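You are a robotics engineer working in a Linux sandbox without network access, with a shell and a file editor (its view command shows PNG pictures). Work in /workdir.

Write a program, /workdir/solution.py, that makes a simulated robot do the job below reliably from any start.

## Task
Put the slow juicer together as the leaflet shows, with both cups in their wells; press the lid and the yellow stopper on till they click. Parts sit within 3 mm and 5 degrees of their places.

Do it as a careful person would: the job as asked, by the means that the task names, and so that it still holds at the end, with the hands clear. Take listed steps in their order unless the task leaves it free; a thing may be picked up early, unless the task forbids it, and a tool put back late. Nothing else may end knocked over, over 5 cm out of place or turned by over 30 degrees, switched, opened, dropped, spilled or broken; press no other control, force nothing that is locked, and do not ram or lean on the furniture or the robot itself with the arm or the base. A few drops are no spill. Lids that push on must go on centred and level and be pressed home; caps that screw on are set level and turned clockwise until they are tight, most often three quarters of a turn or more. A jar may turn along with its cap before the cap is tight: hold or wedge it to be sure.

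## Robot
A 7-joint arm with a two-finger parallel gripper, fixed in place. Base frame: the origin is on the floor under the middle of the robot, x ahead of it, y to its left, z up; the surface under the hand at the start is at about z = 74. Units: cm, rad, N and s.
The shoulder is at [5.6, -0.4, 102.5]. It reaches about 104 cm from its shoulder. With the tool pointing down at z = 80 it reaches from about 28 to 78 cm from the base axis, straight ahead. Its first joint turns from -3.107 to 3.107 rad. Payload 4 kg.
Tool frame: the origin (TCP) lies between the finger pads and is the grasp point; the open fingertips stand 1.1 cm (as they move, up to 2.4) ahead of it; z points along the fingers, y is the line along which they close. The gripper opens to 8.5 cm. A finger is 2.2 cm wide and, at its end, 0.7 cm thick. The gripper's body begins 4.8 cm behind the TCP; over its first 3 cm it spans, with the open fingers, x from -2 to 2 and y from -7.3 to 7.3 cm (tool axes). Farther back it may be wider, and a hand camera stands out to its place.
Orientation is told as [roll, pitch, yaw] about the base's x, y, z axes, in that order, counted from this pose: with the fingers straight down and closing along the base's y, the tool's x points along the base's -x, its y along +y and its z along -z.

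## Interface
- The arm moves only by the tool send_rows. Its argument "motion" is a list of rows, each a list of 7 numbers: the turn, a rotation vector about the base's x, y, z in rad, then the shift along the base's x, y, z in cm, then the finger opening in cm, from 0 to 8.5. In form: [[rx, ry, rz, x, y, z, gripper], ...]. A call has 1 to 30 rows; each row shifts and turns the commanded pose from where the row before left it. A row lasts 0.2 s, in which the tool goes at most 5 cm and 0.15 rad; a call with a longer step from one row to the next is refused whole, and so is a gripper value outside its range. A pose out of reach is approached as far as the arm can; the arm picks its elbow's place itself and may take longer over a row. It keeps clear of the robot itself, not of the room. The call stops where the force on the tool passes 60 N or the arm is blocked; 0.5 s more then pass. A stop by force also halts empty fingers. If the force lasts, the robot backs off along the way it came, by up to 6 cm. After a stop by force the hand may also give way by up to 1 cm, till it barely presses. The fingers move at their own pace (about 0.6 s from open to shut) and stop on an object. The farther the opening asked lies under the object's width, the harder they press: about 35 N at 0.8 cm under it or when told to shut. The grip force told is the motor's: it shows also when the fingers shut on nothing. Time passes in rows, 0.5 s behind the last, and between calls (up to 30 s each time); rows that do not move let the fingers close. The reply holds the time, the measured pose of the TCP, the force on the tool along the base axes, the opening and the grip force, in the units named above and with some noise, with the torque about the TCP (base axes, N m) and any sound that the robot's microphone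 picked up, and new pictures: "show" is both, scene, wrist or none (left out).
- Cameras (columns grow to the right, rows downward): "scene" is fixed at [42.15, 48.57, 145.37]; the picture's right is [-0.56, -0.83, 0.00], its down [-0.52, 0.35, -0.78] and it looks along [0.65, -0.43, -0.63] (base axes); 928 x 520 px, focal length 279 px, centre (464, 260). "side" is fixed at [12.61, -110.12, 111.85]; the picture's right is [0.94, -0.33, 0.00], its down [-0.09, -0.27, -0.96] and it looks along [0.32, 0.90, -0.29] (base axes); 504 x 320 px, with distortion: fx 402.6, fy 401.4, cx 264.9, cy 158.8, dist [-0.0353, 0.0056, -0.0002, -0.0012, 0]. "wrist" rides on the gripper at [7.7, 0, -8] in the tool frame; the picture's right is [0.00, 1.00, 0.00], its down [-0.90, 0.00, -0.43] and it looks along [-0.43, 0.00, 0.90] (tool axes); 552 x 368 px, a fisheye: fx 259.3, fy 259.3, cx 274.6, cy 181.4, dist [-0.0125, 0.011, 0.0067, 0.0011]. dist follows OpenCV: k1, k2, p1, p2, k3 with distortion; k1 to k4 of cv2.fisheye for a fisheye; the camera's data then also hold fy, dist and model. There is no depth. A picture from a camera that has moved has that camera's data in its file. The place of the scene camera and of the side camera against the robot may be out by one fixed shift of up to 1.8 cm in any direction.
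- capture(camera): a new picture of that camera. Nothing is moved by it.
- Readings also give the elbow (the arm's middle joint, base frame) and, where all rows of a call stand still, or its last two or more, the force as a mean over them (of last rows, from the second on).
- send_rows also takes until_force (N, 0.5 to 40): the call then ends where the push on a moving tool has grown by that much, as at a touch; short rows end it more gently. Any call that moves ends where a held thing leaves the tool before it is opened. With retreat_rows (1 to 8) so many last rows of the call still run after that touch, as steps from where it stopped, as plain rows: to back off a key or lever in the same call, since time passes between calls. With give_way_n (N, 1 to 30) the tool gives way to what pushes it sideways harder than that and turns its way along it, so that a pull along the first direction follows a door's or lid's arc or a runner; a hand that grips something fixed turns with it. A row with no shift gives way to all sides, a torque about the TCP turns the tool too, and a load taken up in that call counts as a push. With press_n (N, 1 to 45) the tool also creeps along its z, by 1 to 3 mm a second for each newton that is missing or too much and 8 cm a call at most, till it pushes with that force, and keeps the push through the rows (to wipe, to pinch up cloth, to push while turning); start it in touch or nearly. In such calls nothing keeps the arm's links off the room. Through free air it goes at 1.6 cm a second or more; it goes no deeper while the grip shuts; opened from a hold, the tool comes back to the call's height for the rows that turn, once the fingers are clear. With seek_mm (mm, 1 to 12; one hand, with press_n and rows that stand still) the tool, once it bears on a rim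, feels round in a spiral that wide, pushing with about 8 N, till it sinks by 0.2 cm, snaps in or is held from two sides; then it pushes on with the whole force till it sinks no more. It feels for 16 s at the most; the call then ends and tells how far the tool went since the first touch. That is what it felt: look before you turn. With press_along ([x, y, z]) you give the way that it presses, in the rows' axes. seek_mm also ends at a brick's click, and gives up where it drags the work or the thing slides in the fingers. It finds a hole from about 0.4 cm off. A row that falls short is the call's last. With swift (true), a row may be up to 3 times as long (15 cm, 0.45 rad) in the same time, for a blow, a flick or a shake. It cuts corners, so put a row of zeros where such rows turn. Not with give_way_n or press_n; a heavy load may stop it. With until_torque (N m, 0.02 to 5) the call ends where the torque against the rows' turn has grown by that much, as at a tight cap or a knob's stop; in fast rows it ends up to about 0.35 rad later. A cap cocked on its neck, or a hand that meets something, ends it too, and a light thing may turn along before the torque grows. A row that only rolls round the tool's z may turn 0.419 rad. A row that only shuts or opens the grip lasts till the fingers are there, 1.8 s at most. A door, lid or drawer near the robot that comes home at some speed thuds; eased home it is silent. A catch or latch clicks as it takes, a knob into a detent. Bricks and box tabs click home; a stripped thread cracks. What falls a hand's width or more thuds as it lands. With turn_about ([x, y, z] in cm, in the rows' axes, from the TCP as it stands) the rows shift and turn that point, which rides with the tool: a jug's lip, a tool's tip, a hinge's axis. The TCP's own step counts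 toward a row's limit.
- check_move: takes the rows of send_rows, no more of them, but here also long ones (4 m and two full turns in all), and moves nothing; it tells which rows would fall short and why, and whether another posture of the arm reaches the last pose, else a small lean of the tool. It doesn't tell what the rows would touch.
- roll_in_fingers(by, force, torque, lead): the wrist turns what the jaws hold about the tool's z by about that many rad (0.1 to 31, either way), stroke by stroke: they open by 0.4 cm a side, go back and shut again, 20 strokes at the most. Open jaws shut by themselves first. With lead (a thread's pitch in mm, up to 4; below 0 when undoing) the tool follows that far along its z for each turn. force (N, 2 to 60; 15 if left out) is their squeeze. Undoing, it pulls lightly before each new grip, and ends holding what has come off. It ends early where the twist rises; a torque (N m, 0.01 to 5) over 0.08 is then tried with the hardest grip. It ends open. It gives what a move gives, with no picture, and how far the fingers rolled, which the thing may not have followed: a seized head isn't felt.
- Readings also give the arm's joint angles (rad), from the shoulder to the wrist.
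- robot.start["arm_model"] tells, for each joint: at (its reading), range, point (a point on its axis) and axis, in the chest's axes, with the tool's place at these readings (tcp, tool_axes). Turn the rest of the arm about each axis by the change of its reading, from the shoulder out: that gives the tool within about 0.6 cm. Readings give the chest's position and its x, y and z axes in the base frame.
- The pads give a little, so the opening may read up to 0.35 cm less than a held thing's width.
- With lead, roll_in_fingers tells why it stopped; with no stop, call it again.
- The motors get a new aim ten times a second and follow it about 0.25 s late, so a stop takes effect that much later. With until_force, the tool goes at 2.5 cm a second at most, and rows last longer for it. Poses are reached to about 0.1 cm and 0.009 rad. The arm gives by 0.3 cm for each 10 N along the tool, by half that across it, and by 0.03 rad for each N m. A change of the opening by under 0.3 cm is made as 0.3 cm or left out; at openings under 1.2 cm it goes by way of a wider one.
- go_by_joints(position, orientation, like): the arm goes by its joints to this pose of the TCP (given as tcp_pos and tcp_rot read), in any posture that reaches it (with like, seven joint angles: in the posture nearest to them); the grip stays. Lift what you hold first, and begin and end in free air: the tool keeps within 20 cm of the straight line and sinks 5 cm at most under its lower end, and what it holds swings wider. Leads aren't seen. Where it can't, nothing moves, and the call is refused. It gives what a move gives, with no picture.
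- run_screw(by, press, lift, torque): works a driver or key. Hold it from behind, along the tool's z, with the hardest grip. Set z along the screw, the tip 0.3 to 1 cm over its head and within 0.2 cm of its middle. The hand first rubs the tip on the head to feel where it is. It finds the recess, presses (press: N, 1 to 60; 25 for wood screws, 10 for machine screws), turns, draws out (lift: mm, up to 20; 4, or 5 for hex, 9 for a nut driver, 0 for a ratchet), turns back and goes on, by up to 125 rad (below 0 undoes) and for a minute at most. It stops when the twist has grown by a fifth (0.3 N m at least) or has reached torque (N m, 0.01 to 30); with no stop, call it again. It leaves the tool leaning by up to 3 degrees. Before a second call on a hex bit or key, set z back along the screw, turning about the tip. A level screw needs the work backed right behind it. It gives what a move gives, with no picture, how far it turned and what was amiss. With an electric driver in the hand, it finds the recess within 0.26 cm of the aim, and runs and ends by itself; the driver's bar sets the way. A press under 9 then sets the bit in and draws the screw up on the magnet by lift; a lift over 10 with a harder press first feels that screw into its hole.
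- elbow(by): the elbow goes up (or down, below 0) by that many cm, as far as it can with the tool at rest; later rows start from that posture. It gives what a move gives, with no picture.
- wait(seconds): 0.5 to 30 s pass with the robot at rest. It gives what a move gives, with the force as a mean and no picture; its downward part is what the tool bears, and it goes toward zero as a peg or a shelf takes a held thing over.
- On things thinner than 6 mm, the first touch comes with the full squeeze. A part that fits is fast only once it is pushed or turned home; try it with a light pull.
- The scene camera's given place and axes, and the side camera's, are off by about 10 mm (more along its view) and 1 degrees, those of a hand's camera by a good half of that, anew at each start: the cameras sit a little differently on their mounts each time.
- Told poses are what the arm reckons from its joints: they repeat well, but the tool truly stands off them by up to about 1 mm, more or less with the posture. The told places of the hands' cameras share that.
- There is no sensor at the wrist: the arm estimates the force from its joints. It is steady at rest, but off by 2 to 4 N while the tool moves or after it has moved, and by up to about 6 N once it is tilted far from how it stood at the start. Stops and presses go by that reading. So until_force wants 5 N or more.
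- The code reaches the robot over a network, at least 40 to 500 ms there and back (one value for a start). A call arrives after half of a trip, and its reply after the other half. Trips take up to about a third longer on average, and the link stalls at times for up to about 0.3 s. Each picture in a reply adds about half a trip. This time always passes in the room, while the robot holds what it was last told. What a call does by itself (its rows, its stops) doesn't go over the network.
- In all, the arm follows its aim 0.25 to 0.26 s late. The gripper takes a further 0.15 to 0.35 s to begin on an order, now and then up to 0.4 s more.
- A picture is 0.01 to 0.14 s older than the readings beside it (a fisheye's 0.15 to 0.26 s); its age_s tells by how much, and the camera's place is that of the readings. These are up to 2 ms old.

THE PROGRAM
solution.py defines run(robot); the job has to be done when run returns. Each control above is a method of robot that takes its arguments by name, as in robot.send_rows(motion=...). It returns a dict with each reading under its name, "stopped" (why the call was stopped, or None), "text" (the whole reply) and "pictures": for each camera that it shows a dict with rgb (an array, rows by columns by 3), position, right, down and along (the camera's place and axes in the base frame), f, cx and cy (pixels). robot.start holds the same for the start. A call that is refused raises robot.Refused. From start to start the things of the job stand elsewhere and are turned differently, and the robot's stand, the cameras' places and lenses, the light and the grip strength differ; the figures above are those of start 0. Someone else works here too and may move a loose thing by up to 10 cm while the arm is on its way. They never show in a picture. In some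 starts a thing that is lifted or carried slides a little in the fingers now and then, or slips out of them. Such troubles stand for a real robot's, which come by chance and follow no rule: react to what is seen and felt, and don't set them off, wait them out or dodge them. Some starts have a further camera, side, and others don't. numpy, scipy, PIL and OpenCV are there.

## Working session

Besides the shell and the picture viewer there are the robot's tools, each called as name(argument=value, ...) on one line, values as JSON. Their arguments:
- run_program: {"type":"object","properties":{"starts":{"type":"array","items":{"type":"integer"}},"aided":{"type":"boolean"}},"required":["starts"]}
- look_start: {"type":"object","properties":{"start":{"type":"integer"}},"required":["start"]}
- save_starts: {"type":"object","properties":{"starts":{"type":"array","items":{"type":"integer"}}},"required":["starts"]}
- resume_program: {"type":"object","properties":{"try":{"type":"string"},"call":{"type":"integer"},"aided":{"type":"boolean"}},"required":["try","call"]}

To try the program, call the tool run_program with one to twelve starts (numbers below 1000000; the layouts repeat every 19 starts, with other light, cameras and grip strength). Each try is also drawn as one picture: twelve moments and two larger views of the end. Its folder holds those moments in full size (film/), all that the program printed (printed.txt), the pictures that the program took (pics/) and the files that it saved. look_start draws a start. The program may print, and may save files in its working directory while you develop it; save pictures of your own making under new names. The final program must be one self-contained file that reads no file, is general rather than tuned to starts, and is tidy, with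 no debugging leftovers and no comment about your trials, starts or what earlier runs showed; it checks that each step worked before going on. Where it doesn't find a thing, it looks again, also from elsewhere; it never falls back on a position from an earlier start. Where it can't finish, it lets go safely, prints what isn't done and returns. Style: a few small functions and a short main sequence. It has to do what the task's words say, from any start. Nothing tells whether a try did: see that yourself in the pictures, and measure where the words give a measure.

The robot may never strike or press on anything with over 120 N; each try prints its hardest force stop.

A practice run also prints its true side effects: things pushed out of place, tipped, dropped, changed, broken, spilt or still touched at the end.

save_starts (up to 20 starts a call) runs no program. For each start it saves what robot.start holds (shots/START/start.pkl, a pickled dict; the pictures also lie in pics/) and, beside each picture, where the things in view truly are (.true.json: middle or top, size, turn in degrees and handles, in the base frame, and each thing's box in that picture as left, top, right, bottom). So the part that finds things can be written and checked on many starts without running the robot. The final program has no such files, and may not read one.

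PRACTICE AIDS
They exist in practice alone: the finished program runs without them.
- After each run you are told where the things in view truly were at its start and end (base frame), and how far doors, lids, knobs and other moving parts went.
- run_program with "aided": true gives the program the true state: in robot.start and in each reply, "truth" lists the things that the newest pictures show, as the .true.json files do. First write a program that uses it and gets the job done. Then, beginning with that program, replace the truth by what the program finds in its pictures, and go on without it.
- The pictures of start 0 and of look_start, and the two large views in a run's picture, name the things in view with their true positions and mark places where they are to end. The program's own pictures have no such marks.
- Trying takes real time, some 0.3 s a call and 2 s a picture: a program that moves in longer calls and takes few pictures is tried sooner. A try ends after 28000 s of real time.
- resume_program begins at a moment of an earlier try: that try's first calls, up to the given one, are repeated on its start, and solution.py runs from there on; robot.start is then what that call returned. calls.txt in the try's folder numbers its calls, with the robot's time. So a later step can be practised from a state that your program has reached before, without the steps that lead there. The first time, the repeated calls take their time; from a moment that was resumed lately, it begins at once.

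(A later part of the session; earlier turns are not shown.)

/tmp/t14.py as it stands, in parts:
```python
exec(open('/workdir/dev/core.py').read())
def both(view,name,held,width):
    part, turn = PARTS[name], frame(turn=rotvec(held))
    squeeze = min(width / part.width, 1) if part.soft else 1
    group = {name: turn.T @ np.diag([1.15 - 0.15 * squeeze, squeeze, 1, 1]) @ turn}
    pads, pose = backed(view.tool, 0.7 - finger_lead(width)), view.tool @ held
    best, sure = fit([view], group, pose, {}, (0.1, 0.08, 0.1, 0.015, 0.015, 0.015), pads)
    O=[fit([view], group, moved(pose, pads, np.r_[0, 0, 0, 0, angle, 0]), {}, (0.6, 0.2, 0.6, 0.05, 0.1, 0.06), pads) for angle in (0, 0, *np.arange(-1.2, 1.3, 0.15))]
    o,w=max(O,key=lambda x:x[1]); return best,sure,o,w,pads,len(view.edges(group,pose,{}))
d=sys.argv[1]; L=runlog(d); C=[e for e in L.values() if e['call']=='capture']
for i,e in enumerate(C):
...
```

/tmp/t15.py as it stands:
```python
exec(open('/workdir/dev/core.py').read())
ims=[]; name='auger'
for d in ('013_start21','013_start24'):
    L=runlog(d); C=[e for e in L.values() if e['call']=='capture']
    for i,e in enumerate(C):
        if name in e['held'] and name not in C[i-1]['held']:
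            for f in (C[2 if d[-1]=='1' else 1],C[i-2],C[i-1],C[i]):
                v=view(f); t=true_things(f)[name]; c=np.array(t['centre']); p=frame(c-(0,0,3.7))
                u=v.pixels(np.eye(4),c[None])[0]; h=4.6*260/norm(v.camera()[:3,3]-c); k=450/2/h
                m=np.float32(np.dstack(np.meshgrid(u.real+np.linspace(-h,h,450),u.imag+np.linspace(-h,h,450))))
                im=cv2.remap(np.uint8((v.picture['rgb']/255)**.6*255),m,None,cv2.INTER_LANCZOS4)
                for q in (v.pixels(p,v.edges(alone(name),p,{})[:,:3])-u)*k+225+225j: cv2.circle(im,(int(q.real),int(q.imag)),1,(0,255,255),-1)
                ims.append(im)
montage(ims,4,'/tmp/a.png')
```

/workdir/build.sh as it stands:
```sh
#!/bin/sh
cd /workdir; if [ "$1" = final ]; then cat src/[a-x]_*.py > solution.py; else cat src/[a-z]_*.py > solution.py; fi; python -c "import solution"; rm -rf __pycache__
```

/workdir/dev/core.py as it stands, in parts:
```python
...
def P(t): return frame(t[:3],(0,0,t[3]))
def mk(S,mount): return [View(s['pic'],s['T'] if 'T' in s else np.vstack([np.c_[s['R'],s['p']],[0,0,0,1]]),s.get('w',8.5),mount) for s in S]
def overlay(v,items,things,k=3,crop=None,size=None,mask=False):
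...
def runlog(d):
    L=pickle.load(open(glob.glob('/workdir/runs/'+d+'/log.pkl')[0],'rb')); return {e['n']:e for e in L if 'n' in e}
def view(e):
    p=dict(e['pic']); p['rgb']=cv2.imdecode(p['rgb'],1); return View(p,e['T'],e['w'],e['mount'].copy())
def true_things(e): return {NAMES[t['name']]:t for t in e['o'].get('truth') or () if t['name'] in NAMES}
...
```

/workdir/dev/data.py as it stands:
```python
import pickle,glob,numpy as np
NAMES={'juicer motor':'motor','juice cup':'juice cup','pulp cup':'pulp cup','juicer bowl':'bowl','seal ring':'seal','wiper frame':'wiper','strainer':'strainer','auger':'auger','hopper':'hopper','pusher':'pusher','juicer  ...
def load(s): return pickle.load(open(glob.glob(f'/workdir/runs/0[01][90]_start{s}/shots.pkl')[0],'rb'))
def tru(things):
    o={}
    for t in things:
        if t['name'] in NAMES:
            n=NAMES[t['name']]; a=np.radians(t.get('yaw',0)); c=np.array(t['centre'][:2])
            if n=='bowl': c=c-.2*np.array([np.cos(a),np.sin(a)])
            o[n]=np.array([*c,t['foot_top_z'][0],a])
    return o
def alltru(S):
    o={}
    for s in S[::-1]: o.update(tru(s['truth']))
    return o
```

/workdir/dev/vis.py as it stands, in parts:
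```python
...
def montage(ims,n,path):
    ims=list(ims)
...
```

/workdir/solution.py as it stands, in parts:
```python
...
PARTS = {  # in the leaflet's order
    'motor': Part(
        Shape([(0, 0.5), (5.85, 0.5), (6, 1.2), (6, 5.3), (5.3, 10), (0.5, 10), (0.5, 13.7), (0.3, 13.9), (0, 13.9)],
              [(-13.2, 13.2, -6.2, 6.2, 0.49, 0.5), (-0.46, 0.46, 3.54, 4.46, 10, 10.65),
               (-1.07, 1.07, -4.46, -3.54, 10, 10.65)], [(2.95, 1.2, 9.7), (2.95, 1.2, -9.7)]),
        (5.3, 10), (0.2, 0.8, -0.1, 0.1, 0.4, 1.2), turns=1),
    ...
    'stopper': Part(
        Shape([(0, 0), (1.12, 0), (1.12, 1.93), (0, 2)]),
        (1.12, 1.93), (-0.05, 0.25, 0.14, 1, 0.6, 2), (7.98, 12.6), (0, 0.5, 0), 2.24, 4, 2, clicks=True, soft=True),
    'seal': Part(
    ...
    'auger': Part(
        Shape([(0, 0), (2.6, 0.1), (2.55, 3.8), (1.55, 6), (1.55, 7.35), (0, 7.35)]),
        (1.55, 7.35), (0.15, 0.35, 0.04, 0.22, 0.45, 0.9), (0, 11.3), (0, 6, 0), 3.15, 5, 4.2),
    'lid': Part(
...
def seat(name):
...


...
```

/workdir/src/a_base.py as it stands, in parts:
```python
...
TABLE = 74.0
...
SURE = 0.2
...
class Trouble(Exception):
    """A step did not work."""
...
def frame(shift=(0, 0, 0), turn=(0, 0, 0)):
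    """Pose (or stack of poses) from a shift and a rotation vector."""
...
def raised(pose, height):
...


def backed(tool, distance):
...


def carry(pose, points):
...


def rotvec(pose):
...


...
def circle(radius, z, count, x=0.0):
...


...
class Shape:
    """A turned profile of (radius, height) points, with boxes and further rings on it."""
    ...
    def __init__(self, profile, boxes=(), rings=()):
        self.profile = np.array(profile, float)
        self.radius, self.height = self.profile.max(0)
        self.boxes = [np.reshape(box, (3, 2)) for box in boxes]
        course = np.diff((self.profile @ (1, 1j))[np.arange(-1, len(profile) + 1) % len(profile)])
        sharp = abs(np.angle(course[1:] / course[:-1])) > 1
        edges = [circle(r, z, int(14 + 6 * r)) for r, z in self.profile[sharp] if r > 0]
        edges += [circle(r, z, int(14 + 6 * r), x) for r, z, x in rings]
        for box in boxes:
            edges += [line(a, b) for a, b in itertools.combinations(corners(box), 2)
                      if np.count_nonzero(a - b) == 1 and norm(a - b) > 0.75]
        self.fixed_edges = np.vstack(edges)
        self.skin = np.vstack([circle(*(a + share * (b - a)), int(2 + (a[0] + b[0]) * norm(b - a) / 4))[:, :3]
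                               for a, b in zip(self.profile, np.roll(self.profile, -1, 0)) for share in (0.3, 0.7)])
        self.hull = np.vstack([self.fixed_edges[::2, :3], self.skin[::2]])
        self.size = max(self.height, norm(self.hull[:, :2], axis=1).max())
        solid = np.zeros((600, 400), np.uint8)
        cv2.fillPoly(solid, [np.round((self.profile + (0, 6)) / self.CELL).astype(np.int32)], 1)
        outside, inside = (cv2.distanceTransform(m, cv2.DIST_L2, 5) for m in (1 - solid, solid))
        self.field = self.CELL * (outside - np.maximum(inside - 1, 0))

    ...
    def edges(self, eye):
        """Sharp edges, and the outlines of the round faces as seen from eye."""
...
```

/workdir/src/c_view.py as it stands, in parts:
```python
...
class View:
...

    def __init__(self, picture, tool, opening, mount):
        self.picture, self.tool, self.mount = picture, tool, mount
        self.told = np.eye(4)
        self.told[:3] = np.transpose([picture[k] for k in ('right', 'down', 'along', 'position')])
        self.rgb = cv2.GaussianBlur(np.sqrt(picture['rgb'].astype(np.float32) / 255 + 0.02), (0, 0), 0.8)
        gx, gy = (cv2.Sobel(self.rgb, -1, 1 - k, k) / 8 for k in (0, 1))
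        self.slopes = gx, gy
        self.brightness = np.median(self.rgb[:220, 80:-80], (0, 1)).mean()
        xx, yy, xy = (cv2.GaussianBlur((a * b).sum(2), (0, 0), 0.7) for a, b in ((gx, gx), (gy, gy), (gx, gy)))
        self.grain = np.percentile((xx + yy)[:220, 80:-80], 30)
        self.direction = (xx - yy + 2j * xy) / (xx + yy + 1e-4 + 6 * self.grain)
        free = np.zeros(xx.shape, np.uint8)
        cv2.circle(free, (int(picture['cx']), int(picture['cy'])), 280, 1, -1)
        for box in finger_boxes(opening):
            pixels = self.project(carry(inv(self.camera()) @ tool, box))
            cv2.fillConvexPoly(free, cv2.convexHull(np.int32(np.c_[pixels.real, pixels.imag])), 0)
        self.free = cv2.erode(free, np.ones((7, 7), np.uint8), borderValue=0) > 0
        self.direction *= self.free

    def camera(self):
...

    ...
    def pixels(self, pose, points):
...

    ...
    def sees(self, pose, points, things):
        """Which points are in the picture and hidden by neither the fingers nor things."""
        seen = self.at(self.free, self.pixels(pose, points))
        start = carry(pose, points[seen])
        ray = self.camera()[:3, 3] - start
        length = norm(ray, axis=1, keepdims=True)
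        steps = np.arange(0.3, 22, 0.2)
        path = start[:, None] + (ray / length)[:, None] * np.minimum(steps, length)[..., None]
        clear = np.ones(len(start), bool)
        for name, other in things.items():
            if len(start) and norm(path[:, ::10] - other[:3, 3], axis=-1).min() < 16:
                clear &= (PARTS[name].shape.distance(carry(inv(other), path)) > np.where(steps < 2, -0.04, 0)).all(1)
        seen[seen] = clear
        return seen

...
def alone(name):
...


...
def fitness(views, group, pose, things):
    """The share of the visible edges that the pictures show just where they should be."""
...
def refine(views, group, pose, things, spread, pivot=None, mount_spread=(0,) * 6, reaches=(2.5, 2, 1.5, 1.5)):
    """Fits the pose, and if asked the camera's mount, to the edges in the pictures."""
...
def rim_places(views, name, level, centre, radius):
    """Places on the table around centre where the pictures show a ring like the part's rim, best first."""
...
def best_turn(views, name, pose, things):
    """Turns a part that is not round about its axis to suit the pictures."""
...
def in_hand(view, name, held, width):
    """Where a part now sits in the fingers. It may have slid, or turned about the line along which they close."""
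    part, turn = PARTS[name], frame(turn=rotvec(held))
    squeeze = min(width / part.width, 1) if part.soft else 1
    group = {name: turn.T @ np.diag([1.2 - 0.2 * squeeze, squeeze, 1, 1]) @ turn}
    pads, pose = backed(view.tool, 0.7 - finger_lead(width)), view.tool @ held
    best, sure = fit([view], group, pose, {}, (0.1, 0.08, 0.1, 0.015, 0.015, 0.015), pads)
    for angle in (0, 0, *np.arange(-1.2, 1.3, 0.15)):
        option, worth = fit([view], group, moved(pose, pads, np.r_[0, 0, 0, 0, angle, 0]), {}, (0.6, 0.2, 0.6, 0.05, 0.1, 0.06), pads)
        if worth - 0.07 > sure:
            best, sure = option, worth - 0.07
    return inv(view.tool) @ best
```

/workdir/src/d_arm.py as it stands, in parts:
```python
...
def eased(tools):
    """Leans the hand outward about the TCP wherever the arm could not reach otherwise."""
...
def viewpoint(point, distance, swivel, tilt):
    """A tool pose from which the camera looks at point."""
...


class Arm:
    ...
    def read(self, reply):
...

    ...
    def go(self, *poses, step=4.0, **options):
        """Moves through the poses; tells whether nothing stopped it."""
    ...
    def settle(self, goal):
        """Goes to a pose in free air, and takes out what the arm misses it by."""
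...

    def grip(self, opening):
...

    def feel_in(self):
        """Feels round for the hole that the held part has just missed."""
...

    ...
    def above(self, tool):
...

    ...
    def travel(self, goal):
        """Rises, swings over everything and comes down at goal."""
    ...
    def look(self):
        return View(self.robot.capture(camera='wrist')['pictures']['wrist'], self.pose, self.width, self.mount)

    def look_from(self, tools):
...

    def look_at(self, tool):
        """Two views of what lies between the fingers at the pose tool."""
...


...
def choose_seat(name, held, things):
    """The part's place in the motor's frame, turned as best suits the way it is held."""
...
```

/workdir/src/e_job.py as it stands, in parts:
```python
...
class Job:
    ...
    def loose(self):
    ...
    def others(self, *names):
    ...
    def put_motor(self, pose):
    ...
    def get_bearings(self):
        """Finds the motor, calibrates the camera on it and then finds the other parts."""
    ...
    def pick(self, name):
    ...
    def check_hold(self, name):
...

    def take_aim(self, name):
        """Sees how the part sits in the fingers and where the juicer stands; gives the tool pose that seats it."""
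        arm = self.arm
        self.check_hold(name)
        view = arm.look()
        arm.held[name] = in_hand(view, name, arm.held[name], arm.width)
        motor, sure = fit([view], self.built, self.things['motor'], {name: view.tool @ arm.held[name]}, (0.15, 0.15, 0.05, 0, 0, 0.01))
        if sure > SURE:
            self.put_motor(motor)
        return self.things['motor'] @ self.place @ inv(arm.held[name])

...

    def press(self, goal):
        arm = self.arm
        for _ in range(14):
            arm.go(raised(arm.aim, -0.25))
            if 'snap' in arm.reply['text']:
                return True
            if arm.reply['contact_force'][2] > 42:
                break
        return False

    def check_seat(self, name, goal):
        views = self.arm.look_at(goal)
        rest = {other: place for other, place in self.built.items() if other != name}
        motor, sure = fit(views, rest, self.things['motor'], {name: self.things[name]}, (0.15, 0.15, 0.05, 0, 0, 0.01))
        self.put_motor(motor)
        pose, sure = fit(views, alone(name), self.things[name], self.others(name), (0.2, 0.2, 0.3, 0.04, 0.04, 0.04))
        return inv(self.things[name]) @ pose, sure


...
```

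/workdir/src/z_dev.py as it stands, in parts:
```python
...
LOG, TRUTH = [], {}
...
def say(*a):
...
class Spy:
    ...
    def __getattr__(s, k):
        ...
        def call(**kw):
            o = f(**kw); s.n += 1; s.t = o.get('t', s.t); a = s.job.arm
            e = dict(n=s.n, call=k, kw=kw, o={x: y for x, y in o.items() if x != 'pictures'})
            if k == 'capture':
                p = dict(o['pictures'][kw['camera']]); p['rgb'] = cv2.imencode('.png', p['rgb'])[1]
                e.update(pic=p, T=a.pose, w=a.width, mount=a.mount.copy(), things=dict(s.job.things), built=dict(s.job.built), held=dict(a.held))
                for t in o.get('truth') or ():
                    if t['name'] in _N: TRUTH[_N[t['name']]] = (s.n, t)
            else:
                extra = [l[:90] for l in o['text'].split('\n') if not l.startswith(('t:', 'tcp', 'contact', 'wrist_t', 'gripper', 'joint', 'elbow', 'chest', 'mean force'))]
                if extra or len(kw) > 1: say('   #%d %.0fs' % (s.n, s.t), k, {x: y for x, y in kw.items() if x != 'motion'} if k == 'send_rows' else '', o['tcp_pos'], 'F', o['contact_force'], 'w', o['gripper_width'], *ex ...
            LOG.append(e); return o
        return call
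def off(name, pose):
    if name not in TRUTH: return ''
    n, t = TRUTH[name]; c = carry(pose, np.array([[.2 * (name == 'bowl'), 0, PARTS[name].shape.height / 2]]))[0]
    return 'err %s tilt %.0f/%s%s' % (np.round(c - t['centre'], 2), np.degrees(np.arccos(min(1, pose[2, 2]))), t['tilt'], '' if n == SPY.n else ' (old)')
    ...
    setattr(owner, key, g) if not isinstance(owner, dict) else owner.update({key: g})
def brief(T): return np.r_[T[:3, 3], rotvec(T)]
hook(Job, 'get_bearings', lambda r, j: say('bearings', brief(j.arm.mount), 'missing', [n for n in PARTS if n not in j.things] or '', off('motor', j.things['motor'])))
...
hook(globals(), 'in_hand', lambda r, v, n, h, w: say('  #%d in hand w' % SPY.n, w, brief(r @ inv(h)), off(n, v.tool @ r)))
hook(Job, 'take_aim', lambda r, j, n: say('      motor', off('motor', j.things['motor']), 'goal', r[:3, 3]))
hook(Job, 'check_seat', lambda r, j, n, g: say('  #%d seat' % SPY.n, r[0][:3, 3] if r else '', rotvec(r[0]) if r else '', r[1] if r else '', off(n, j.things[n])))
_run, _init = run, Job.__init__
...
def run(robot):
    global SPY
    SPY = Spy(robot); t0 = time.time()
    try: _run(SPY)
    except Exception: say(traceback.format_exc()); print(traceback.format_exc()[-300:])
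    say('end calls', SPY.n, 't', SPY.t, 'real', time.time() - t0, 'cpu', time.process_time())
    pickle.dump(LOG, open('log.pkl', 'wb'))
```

View /tmp/a.png

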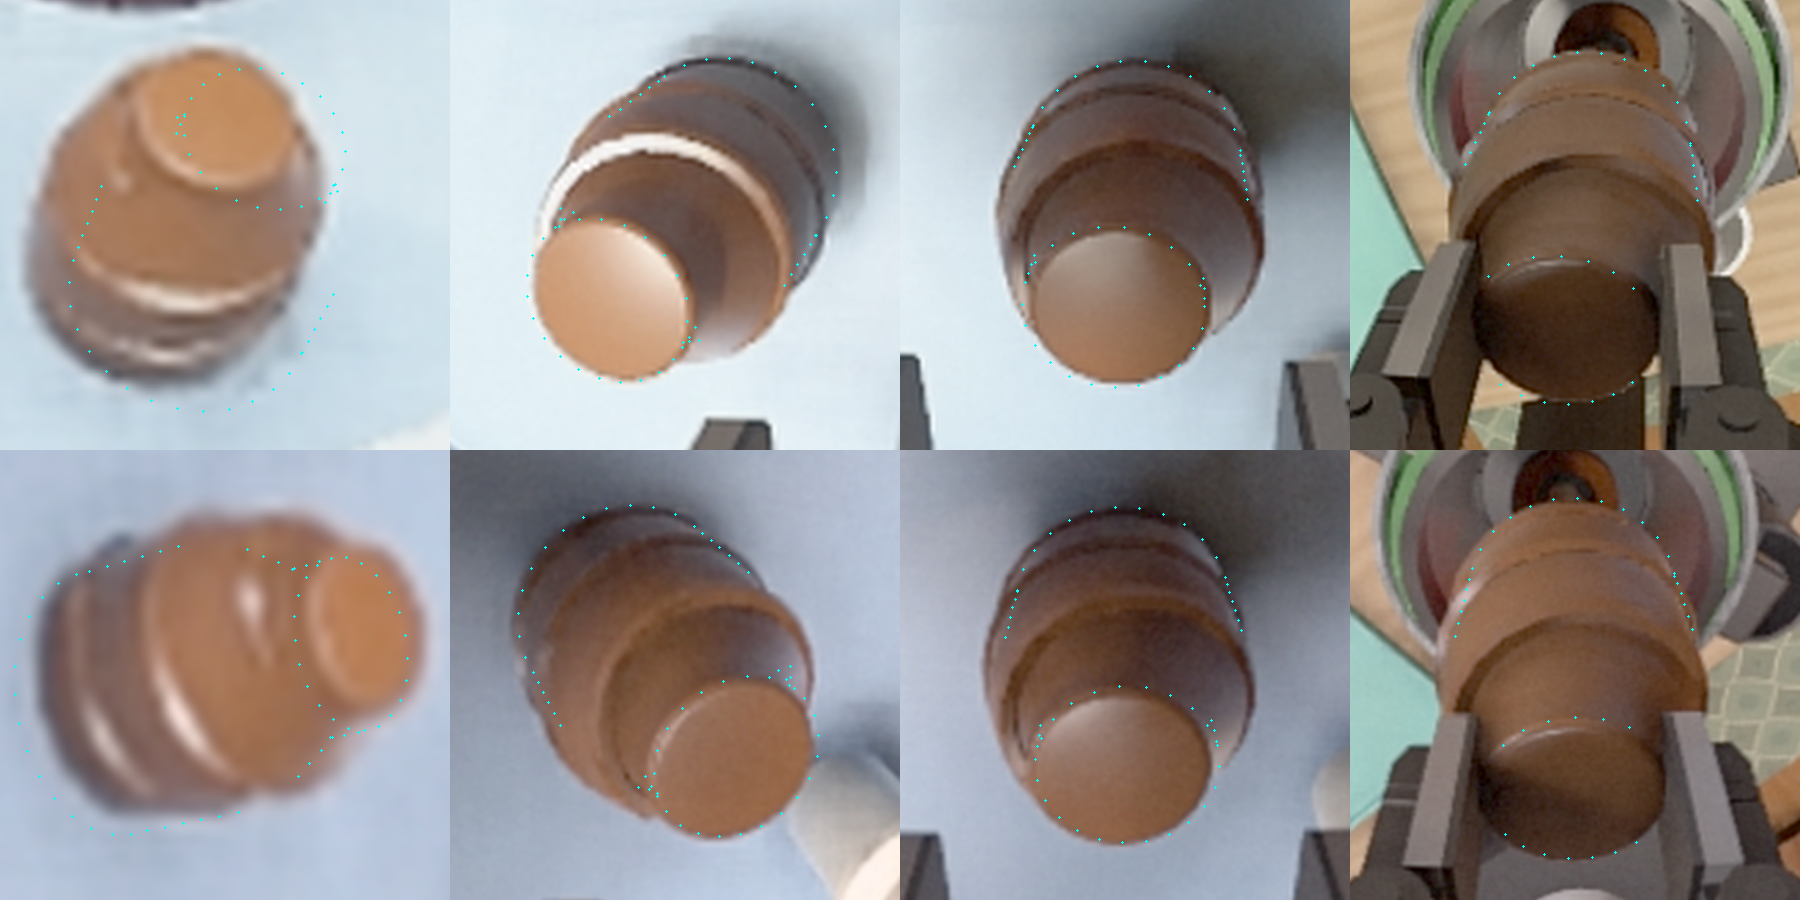

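```bash
cd /workdir && cat > dev/parts.py <<'E'
def sightings(name,runs):
    "(views, pose, squeeze scale) of a part: before the grasp, and in the hand"
    D=[]
    for d in runs:
        L=runlog(d); C=[e for e in L.values() if e['call']=='capture']
        for i,e in enumerate(C):
            if name in e['held'] and name not in C[i-1]['held']:
                H=PARTS[name].shape.height; p=C[i-1]['things'][name].copy(); t=true_things(C[i-1])[name]; p[:3,3]=np.r_[t['centre'][:2],t['foot_top_z'][0]]
                D.append(([view(C[i-2]),view(C[i-1])],p))
                vh=view(e); t=true_things(e)[name]; ph=vh.tool@e['held'][name]; ph[:3,3]=np.array(t['centre'])-(0,0,t['size'][2]/2)
                if t['tilt']<2: D.append(([vh],ph))
    return D
E
cat > /tmp/t16.py <<'E'
exec(open('/workdir/dev/core.py').read()); exec(open('/workdir/dev/parts.py').read())
name='auger'; D=sightings(name,('013_start21','013_start24'))
def make(x): return Shape([(0,0),(x[0],x[1]),(x[2],x[3]),(x[4],x[5]),(x[6],x[7]),(1.55,6),(x[8],x[9]),(0,x[9])],rings=[(x[2],x[3],0)])
def score(x,show=False):
    sh=make(x); sh.fixed_edges=np.vstack([circle(x[i],x[i+1],50) for i in (0,2,4,6,8)]); PARTS[name].shape=sh; o=[]
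    for V,p in D:
        g=alone(name); r=refine(V,g,p,{},(.1,.1,.04,.003,.003,0),reaches=(2,1.5)); f=fitness(V,g,r,{}); o.append(f)
        if show: print((r-p)[:3,3],'%.2f'%f)
    return np.mean(o)
x=np.array([2.6,.1,2.62,1.7,2.58,3.9,2.25,4.1,1.5,7.35]); print(score(x,1))
for st in (.12,.06,.03):
    for k in range(5):
        c=[x+np.eye(10)[2*k]*st*a*.6+np.eye(10)[2*k+1]*st*b*1.5 for a in range(-2,3) for b in range(-2,3)]; x=max(c,key=score)
    print(x,score(x),flush=True)
score(x,1)
E
time python /tmp/t16.py
```

```text
[ 0.03 -0.02 -0.02] 0.28
[-0.02  0.    0.01] 0.14
[0.03 0.03 0.  ] 0.24
[-0.04  0.05  0.  ] 0.13
0.1991688422028731
[ 2.6  -0.26  2.76  1.52  2.72  3.54  2.11  4.46  1.5   7.35] 0.27868535039825476
[ 2.64 -0.08  2.84  1.52  2.8   3.54  2.03  4.64  1.46  7.44] 0.30157031331338413
[2.6  0.01 2.85 1.56 2.76 3.5  2.   4.73 1.48 7.44] 0.32553142671289764
[ 0.03 -0.06 -0.03] 0.45
[ 0.03 -0.04 -0.  ] 0.23
[0.07 0.05 0.01] 0.35
[ 0.02  0.1  -0.01] 0.28
real	0m20.650s
user	0m20.726s
sys	0m0.116s
```

```bash
cd /workdir && python - <<'E'
p='/workdir/src/b_shapes.py'; s=open(p).read()
s=s.replace("Shape([(0, 0), (2.6, 0.1), (2.55, 3.8), (1.55, 6), (1.55, 7.35), (0, 7.35)]),\n        (1.55, 7.35)","Shape([(0, 0), (2.6, 0), (2.6, 1.3), (2.8, 1.6), (2.5, 1.8), (2.45, 3.3), (2.7, 3.6), (2.25, 3.8), (1.55, 6),\n               (1.55, 7.35), (0, 7.4)]),\n        (1.55, 7.35)")
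open(p,'w').write(s)
E
sed -i 's/for f in (C\[2 if d\[-1\]==.1. else 1\],C\[i-2\]/print(true_things(e)[name])\n            for f in (C[i+3],C[i-2]/' /tmp/t15.py; python /tmp/t15.py
```

```text
{'name': 'auger', 'centre': [58.3, 24.6, 97.4], 'size': [5.4, 5.4, 7.4], 'yaw': -17.0, 'tilt': 0, 'foot_top_z': [93.7, 101.1]}
{'name': 'auger', 'centre': [35.8, -24.5, 97.5], 'size': [5.4, 5.4, 7.4], 'yaw': -71.0, 'tilt': 0, 'foot_top_z': [93.8, 101.2]}
```

View /tmp/a.png

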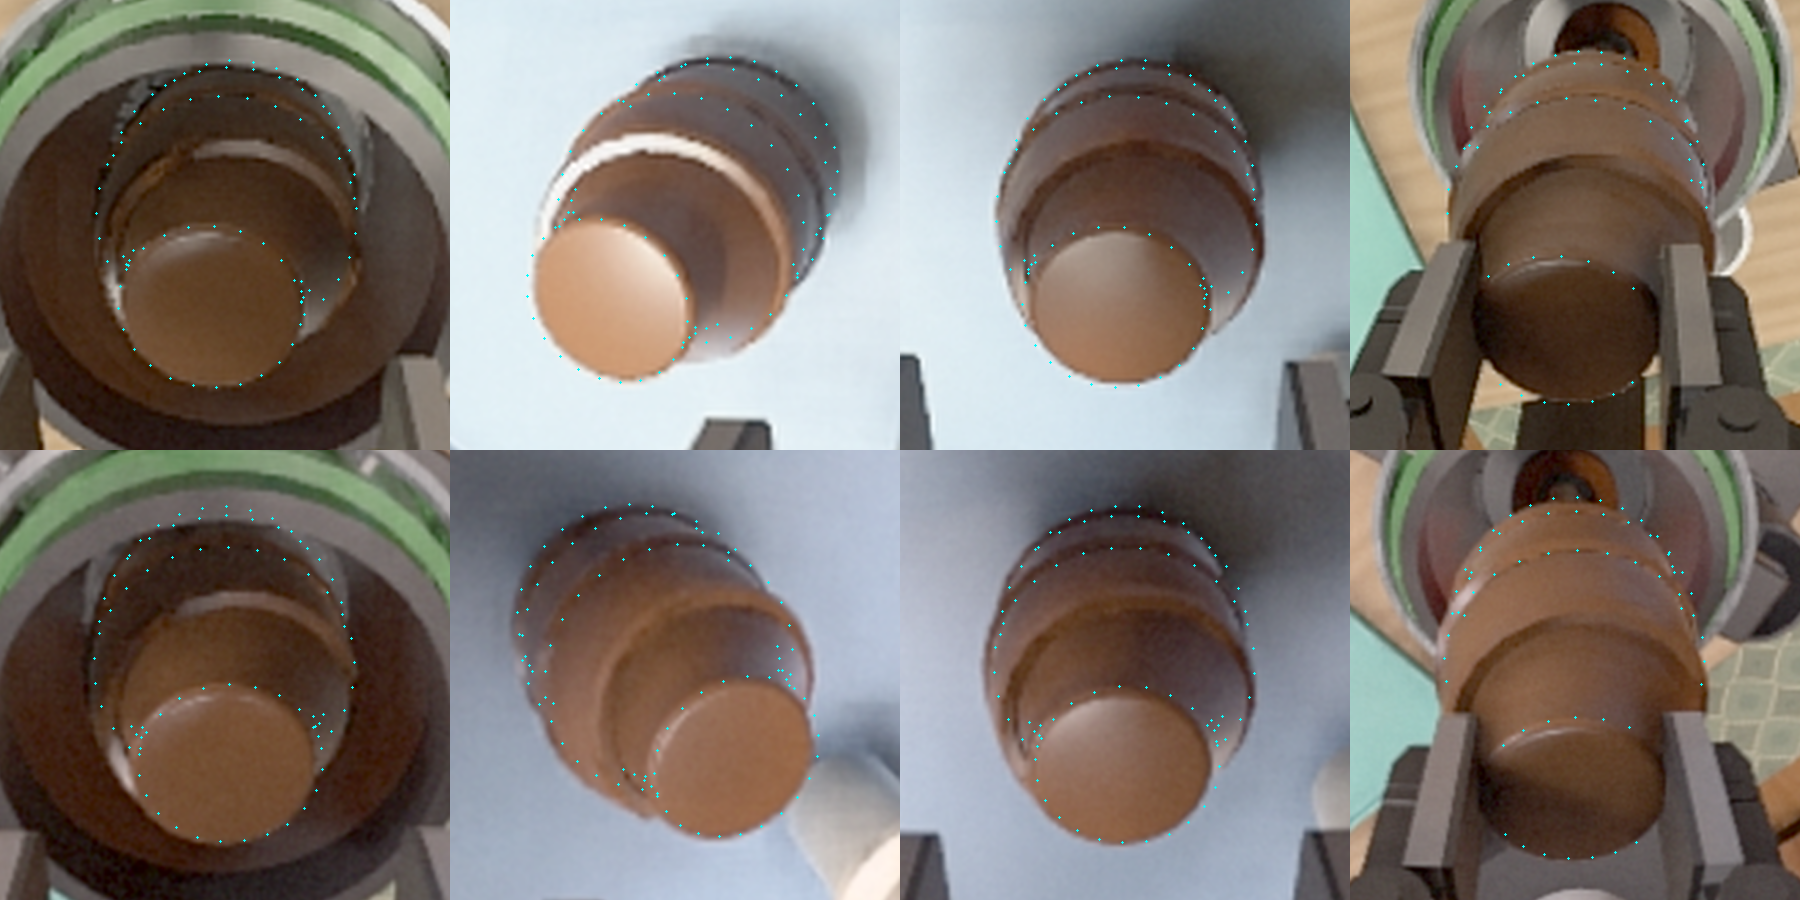

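```bash
cd /workdir && cat > /tmp/t16.py <<'E'
exec(open('/workdir/dev/core.py').read()); exec(open('/workdir/dev/parts.py').read())
name='auger'; D=sightings(name,('013_start21','013_start24'))
def make(x): return Shape([(0,0),(x[0],x[1]),(x[2],x[3]),(x[4],x[5]),(x[6],x[7]),(1.55,6),(x[8],x[9]),(0,x[9])])
def score(x,show=False):
    sh=make(x); sh.fixed_edges=np.vstack([circle(x[i],x[i+1],50) for i in (0,2,4,6,8)]); PARTS[name].shape=sh; o=[]
    for V,p in D:
        g=alone(name); r=refine(V,g,p,{},(.1,.1,.04,.003,.003,0),reaches=(2,1.5)); f=fitness(V,g,r,{}); o.append(f)
        if show: print((r-p)[:3,3],'%.2f'%f)
    return np.mean(o)
x=np.array([2.7,.9,2.65,3.2,2.35,5.2,2.1,5.3,1.48,7.42]); print(score(x,1))
for st in (.12,.08,.05,.03):
    for k in range(5):
        c=[x+np.eye(10)[2*k]*st*a*.6+np.eye(10)[2*k+1]*st*b*1.5 for a in range(-2,3) for b in range(-2,3)]; x=max([y for y in c if y[0]<2.76 and y[2]<2.76],key=score)
    print(x,score(x),flush=True)
score(x,1)
E
time python /tmp/t16.py
```

```text
[ 0.03 -0.03 -0.02] 0.32
[-0.01  0.03  0.01] 0.18
[-0.02  0.01 -0.01] 0.21
[ 0.01  0.05 -0.  ] 0.16
0.21985097848984314
[2.7  0.54 2.72 2.84 2.49 5.38 2.03 4.94 1.48 7.42] 0.28689745175468406
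[2.75 0.54 2.72 2.96 2.54 5.14 2.03 4.94 1.48 7.42] 0.3028309794578036
[2.75 0.47 2.75 3.04 2.6  4.99 2.06 5.01 1.48 7.42] 0.3152397926509221
[2.75 0.47 2.75 3.04 2.6  4.94 2.06 5.01 1.48 7.42] 0.3166387993678397
[ 0.03 -0.05 -0.03] 0.43
[ 0.03 -0.05 -0.  ] 0.26
[0.05 0.03 0.  ] 0.34
[ 0.01  0.05 -0.  ] 0.24
real	0m17.842s
user	0m17.929s
sys	0m0.108s
```

```bash
cd /workdir && python - <<'E'
p='/workdir/src/b_shapes.py'; s=open(p).read()
a=s.index("Shape([(0, 0), (2.6, 0), (2.6, 1.3)"); b=s.index("(0.15, 0.35, 0.04")
s=s[:a]+"Shape([(0, 0), (2.72, 0.5), (2.72, 3.04), (2.58, 4.95), (2.06, 5), (1.55, 6), (1.49, 7.42), (0, 7.42)],\n              rings=[(2.72, 3.04, 0)]),\n        (1.49, 7.42), "+s[b:]
open(p,'w').write(s)
E
cat > /tmp/t17.py <<'E'
exec(open('/workdir/dev/core.py').read())
src=open('/tmp/t14.py').read(); exec(src[src.index('def both'):src.index('d=sys.argv')])
E_=[]
for d in ('013_start21','013_start24'):
    C=[e for e in runlog(d).values() if e['call']=='capture']
    E_+=[e for i,e in enumerate(C) if e['held'] and not C[i-1]['held']]
def test(name):
    for e in E_:
        if name in e['held']:
            v=view(e); b,s,o,w,pads,n=both(v,name,e['held'][name],e['w']); ch=inv(pads)@o@inv(b)@pads; c0=inv(pads)@b@inv(v.tool@e['held'][name])@pads
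            print('   %-10s n %3d narrow %.2f %s wide %.2f %s %.2f |'%(name,n,s,c0[[0,2],3],w,ch[[0,2],3],rotvec(ch)[1]))
test('auger')
for rt,zt,seam in ((1.12,1.93,0),(1.06,2,0),(1.06,2,1.1),(1.06,2,1.3),(1.09,1.97,1.1),(1.06,2,.95)):
    sh=Shape([(0,0),(1.11,0),(1.12,1.85),(rt,zt),(0,2)]); sh.fixed_edges=np.vstack([circle(1.11,0,40),circle(rt,zt,40)]+([circle(1.12,seam,40)] if seam else [])); PARTS['stopper'].shape=sh
    print(rt,zt,seam); test('stopper')
E
python /tmp/t17.py
```

```text
   auger      n  80 narrow 0.25 [-0.03  0.08] wide 0.29 [-0.29  0.45] -0.41 |
   auger      n  84 narrow 0.27 [0.02 0.17] wide 0.27 [-0.05  0.06] 0.01 |
1.12 1.93 0
   stopper    n  33 narrow 0.45 [-0.05  0.02] wide 0.59 [ 1.16 -1.32] -0.35 |
   stopper    n  34 narrow 0.43 [-0.12 -0.01] wide 0.55 [ 1.45 -1.36] -0.59 |
1.06 2 0
   stopper    n  34 narrow 0.55 [-0.07  0.02] wide 0.60 [ 0.01 -0.01] 0.01 |
   stopper    n  38 narrow 0.59 [-0.17  0.04] wide 0.59 [-0.03  0.03] 0.00 |
1.06 2 1.1
   stopper    n  46 narrow 0.43 [-0.04 -0.01] wide 0.51 [-1.27  1.14] -0.55 |
   stopper    n  49 narrow 0.46 [-0.2   0.08] wide 0.48 [-0.    0.01] 0.01 |
1.06 2 1.3
   stopper    n  45 narrow 0.44 [-0.05 -0.  ] wide 0.55 [-1.32  1.23] -0.54 |
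   stopper    n  49 narrow 0.49 [-0.16  0.03] wide 0.50 [-0.03  0.04] 0.01 |
1.09 1.97 1.1
   stopper    n  46 narrow 0.35 [-0.06  0.04] wide 0.52 [ 0.34 -0.6 ] -0.58 |
   stopper    n  47 narrow 0.39 [-0.26  0.09] wide 0.53 [0.32 0.67] -0.59 |
1.06 2 0.95
   stopper    n  46 narrow 0.46 [-0.02 -0.04] wide 0.51 [-1.35  1.21] -0.57 |
   stopper    n  49 narrow 0.45 [-0.17  0.03] wide 0.50 [-0.08  0.1 ] 0.01 |
```

```bash
cd /workdir && python - <<'E'
p='/workdir/src/b_shapes.py'; s=open(p).read()
s=s.replace("Shape([(0, 0), (1.12, 0), (1.12, 1.93), (0, 2)]),\n        (1.12, 1.93)","Shape([(0, 0), (1.11, 0), (1.12, 1.85), (1.07, 2), (0, 2)]),\n        (1.1, 1.95)")
open(p,'w').write(s)
p='/workdir/src/a_base.py'; s=open(p).read()
s=s.replace("int(14 + 6 * r)","int(24 + 5 * r)")
open(p,'w').write(s)
E
cat > /tmp/t18.py <<'E'
exec(open('/workdir/dev/core.py').read()); exec(open('/workdir/dev/parts.py').read())
name='auger'; D=sightings(name,('013_start21','013_start24')); ims=[]
for V,p in D:
    r=refine(V,alone(name),p,{},(.1,.1,.04,.003,.003,0)); v=V[0]
    c=carry(r,np.array([[0,0,4.2]])); u=v.pixels(np.eye(4),c)[0]; h=4.2*260/norm(v.camera()[:3,3]-c); k=700/2/h
    m=np.float32(np.dstack(np.meshgrid(u.real+np.linspace(-h,h,700),u.imag+np.linspace(-h,h,700))))
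    im=cv2.remap(np.uint8(np.clip(v.picture['rgb']/180,0,1)**.7*255),m,None,cv2.INTER_LANCZOS4)
    for q in (v.pixels(r,v.edges(alone(name),r,{})[:,:3])-u)*k+350+350j: cv2.circle(im,(int(q.real),int(q.imag)),2,(0,255,255),-1)
    ims.append(im)
montage(ims,2,'/tmp/a.png')
E
python /tmp/t18.py
```

```text
(no output)
```

View /tmp/a.png

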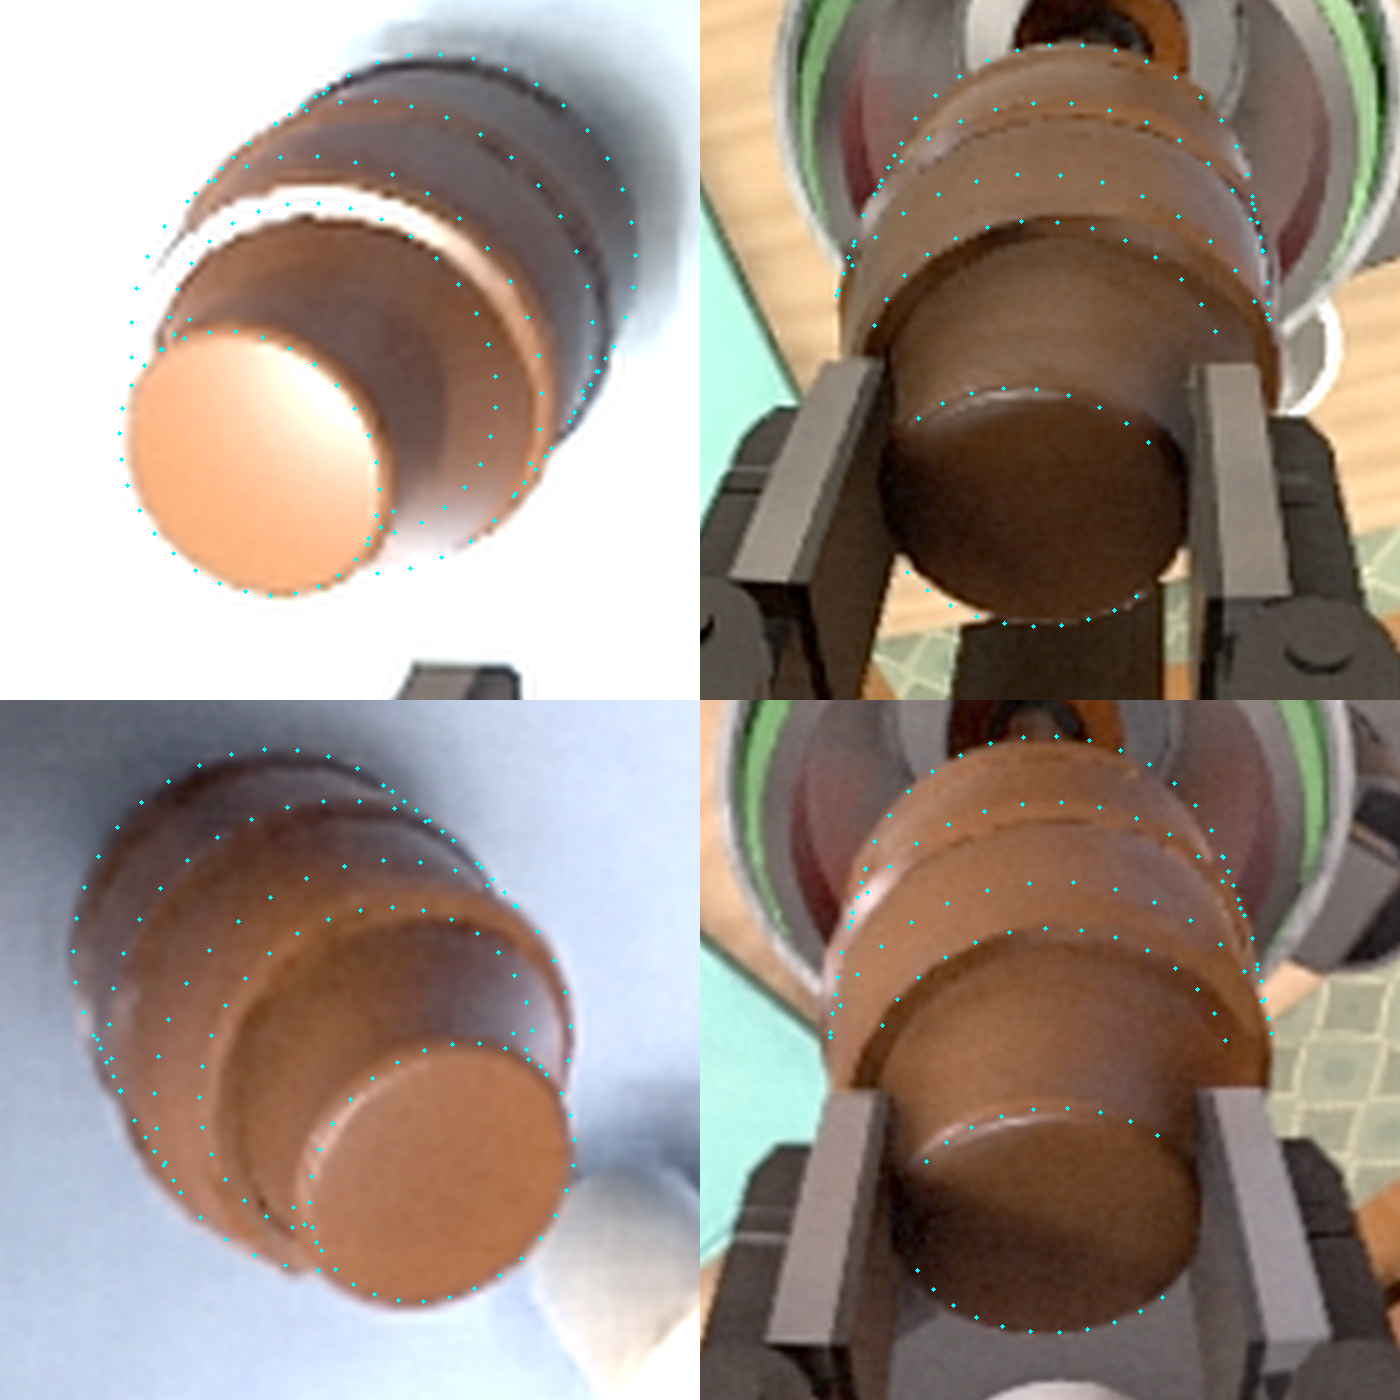

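```bash
cd /workdir && python - <<'E'
p='/workdir/src/b_shapes.py'; s=open(p).read()
a=s.index("Shape([(0, 0), (2.72, 0.5)"); b=s.index("(0.15, 0.35, 0.04")
s=s[:a]+"Shape([(0, 0), (2.63, 0.15), (2.6, 3.8), (2.3, 5.2), (1.55, 6), (1.49, 7.42), (0, 7.42)]),\n        (1.49, 7.42), "+s[b:]
open(p,'w').write(s)

p='/workdir/src/c_view.py'; s=open(p).read()
s=s.replace("def __init__(self, picture, tool, opening, mount):\n        self.picture, self.tool, self.mount = picture, tool, mount\n",
"def __init__(self, picture, tool, opening, mount, held):\n        self.picture, self.tool, self.mount = picture, tool, mount\n        self.load = {name: tool @ place for name, place in held.items()}\n")
s=s.replace("for name, other in things.items():\n            if len(start)","for name, other in {**self.load, **things}.items():\n            if len(start)")
s=s.replace("np.diag([1.2 - 0.2 * squeeze,","np.diag([1.17 - 0.17 * squeeze,")
s=s.replace('''        if worth - 0.07 > sure:
            best, sure = option, worth - 0.07
''','''        change = inv(pads) @ option @ inv(pose) @ pads
        worth -= 0.05 + 0.03 * norm(change[:3, 3]) + 0.08 * norm(rotvec(change))
        if worth > sure:
            best, sure = option, worth
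''')
s+='''

def find_juicer(views, built, centre):
    """The motor's pose, and how sure that is, when it has been moved from centre with the parts built into it."""
    top = next(name for name in ('lid', 'bowl', 'motor') if name in built)
    places = rim_places(views, top, TABLE + PARTS[top].seat[1], centre, 14)[:4]
    poses = [best_turn(views, 'motor', frame((x, y, TABLE)), {}) for x, y, _ in places]
    return max((fit(views, built, pose, {}, (0.4, 0.4, 0.1, 0, 0, 0.06)) for pose in poses),
               key=lambda option: option[1], default=(None, 0))
'''
open(p,'w').write(s)

p='/workdir/src/d_arm.py'; s=open(p).read()
s=s.replace("self.pose, self.width, self.mount)","self.pose, self.width, self.mount, self.held)")
open(p,'w').write(s)

p='/workdir/src/e_job.py'; s=open(p).read()
a=s.index('    def take_aim'); b=s.index('    def press(')
s=s[:a]+'''    def track_juicer(self, views, things):
        """Fits the juicer's pose anew; looks around for it if it is no longer there."""
        motor = self.things['motor']
        pose, sure = fit(views, self.built, motor, things, (0.15, 0.15, 0.05, 0, 0, 0.01))
        if sure < SURE:
            views = self.arm.look_from([viewpoint(motor[:3, 3] + (0, 0, 8), 34, swivel, 0.3) for swivel in (-0.8, 0.8)])
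            pose, sure = find_juicer(views, self.built, motor[:2, 3])
        if sure < SURE:
            raise Trouble('the juicer was not found')
        self.put_motor(pose)

    def take_aim(self, name, place):
        """Sees how the part sits in the fingers and where the juicer stands; gives the tool pose that seats it."""
        arm = self.arm
        self.check_hold(name)
        view = arm.look()
        arm.held[name] = in_hand(view, name, arm.held[name], arm.width)
        self.track_juicer([view], {name: view.tool @ arm.held[name]})
        return self.things['motor'] @ place @ inv(arm.held[name])

    def line_up(self, name):
        """Brings the part just over its seat; gives its place in the juicer and the tool pose that seats it."""
        arm, hover = self.arm, PARTS[name].hover
        for _ in range(5):
            place = choose_seat(name, arm.held[name], self.things)
            arm.travel(arm.above(self.things['motor'] @ place @ inv(arm.held[name])))
            goal = self.take_aim(name, place)
            if norm((goal - arm.aim)[:2, 3]) < 1.5 and norm(rotvec(goal @ inv(arm.aim))) < 0.2:
                arm.go(eased(raised(goal, arm.aim[2, 3] - goal[2, 3])), raised(goal, hover), step=2)
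                goal = self.take_aim(name, place)
                if norm((raised(goal, hover) - arm.aim)[:3, 3]) < 0.7:
                    arm.settle(raised(goal, hover))
                    return place, goal
        raise Trouble(f'the {name} could not be lined up')

    def put(self, name):
        arm, part = self.arm, PARTS[name]
        for attempt in range(3):
            place, goal = self.line_up(name)
            arm.go(raised(goal, -0.4), step=0.3, until_force=6)
            if part.clicks:
                if self.press(goal):
                    break
            else:
                if arm.pose[2, 3] - goal[2, 3] > 0.3:
                    arm.feel_in()
                if arm.pose[2, 3] - goal[2, 3] < 0.3:
                    break
            arm.go(raised(arm.aim, part.hover), step=1)
        arm.grip(part.opening)
        self.things[name] = arm.pose @ arm.held.pop(name)
        arm.go(backed(arm.aim, 3), step=1.5)
        self.check_seat(name, place, goal)
        self.built[name] = place

    def install(self, name):
        for _ in range(3):
            try:
                self.pick(name)
                return self.put(name)
            except Trouble as trouble:
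                print(trouble)
                self.arm.held = {}
                self.arm.grip(max(PARTS[name].opening, self.arm.width))
                self.things.pop(name, None)
        raise Trouble(f'the {name} could not be put in')

'''+s[b:]
a=s.index('    def check_seat'); 
s=s[:a]+'''    def check_seat(self, name, place, goal):
        views = self.arm.look_at(goal)
        self.track_juicer(views, {name: self.things[name]})
        self.things[name] = self.things['motor'] @ place
        pose, sure = fit(views, alone(name), self.things[name], self.others(name), (0.2, 0.2, 0.3, 0.04, 0.04, 0.04))
        return inv(self.things[name]) @ pose, sure


def run(robot):
    job = Job(robot)
    try:
        job.get_bearings()
        for name in job.loose():
            job.install(name)
    except Trouble as trouble:
        print('Not done:', trouble)
'''
open(p,'w').write(s)

p='/workdir/src/z_dev.py'; s=open(p).read()
s=s.replace("lambda r, j, n: say('      motor'","lambda r, j, n, p: say('      motor'").replace("lambda r, j, n, g: say('  #%d seat'","lambda r, j, n, p, g: say('  #%d seat'")
s=s.replace("            LOG.append(e); return o\n","""            LOG.append(e)
            if k == 'send_rows' and o['stopped'] and len(kw) == 1:
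                s.capture(camera='wrist'); s.capture(camera='scene'); say('   TRUTH', *[(n, TRUTH[n][1]) .__repr__() for n in a.held if n in TRUTH])
            return o
""")
s=s.replace("def brief(","""_fit = fit
def fit(views, group, *a):
    r = _fit(views, group, *a)
    if 'motor' in group and SPY.job.things.keys() - {'motor'}: say('      motor fit', r[1], len(views[-1].edges(group, r[0], a[1])))
    return r
def print(*a): say('PRINT', *a)
def brief(""")
s=s.replace("print(traceback.format_exc()[-300:])","__import__('builtins').print('CRASH')")
open(p,'w').write(s)
E
sed -i "s/return View(p,e\['T'\],e\['w'\],e\['mount'\].copy())/return View(p,e['T'],e['w'],e['mount'].copy(),e['held'])/; s/s.get('w',8.5),mount)/s.get('w',8.5),mount,{})/" dev/core.py; ./build.sh; cat > /tmp/t19.py <<'E'
exec(open('/workdir/dev/core.py').read())
for d in ('013_start21','013_start24'):
    C=[e for e in runlog(d).values() if e['call']=='capture']
    for i,e in enumerate(C):
        for name in e['held']:
            v=view(e); h=in_hand(v,name,e['held'][name],e['w']); m,s=fit([v],e['built'],e['things']['motor'],{name:v.tool@h},(0.15, 0.15, 0.05, 0, 0, 0.01))
            t=true_things(e)[name]; c=carry(v.tool@h,np.array([[.2*(name=='bowl'),0,PARTS[name].shape.height/2]]))[0]
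            if name in('stopper','auger','lid'): print(name,c-t['centre'],'tilt %.0f/%d'%(np.degrees(np.arccos((v.tool@h)[2,2])),t['tilt']),'asm %.2f'%s,len(v.edges(e['built'],m,{})))
    e=C[-1]; V=[view(C[-1]),view(C[-2])]; m,s=find_juicer(V,e['built'],e['things']['motor'][:2,3]+(5,3)); print((inv(m)@e['things']['motor'])[:2],s)
E
python /tmp/t19.py
```

```text
stopper [-0.07 -0.11 -0.21] tilt 2/1 asm 0.50 339
stopper [-0.02 -0.06 -0.2 ] tilt 3/5 asm 0.52 258
auger [ 0.16 -0.07  0.03] tilt 1/0 asm 0.48 631
auger [ 0.07 -0.06  0.03] tilt 1/1 asm 0.53 510
lid [ 0.06 -0.12 -0.06] tilt 0/0 asm 0.27 114
lid [ 0.01 -0.03 -0.1 ] tilt 0/0 asm 0.36 109
[[ 1.    0.    0.    0.03]
 [-0.    1.    0.   -0.01]] 0.5835046325164546
stopper [-0.03  0.07 -0.02] tilt 2/0 asm 0.54 336
stopper [0.02 0.11 0.15] tilt 3/5 asm 0.59 348
auger [0.04 0.13 0.01] tilt 0/0 asm 0.42 791
auger [-0.1   0.18 -0.21] tilt 2/1 asm 0.42 656
lid [0.05 0.11 0.  ] tilt 0/0 asm 0.44 193
lid [-0.04  0.18  0.03] tilt 0/0 asm 0.54 167
[[-1.   -0.    0.   -0.01]
 [ 0.   -1.    0.    0.  ]] 0.46075144800808887
```

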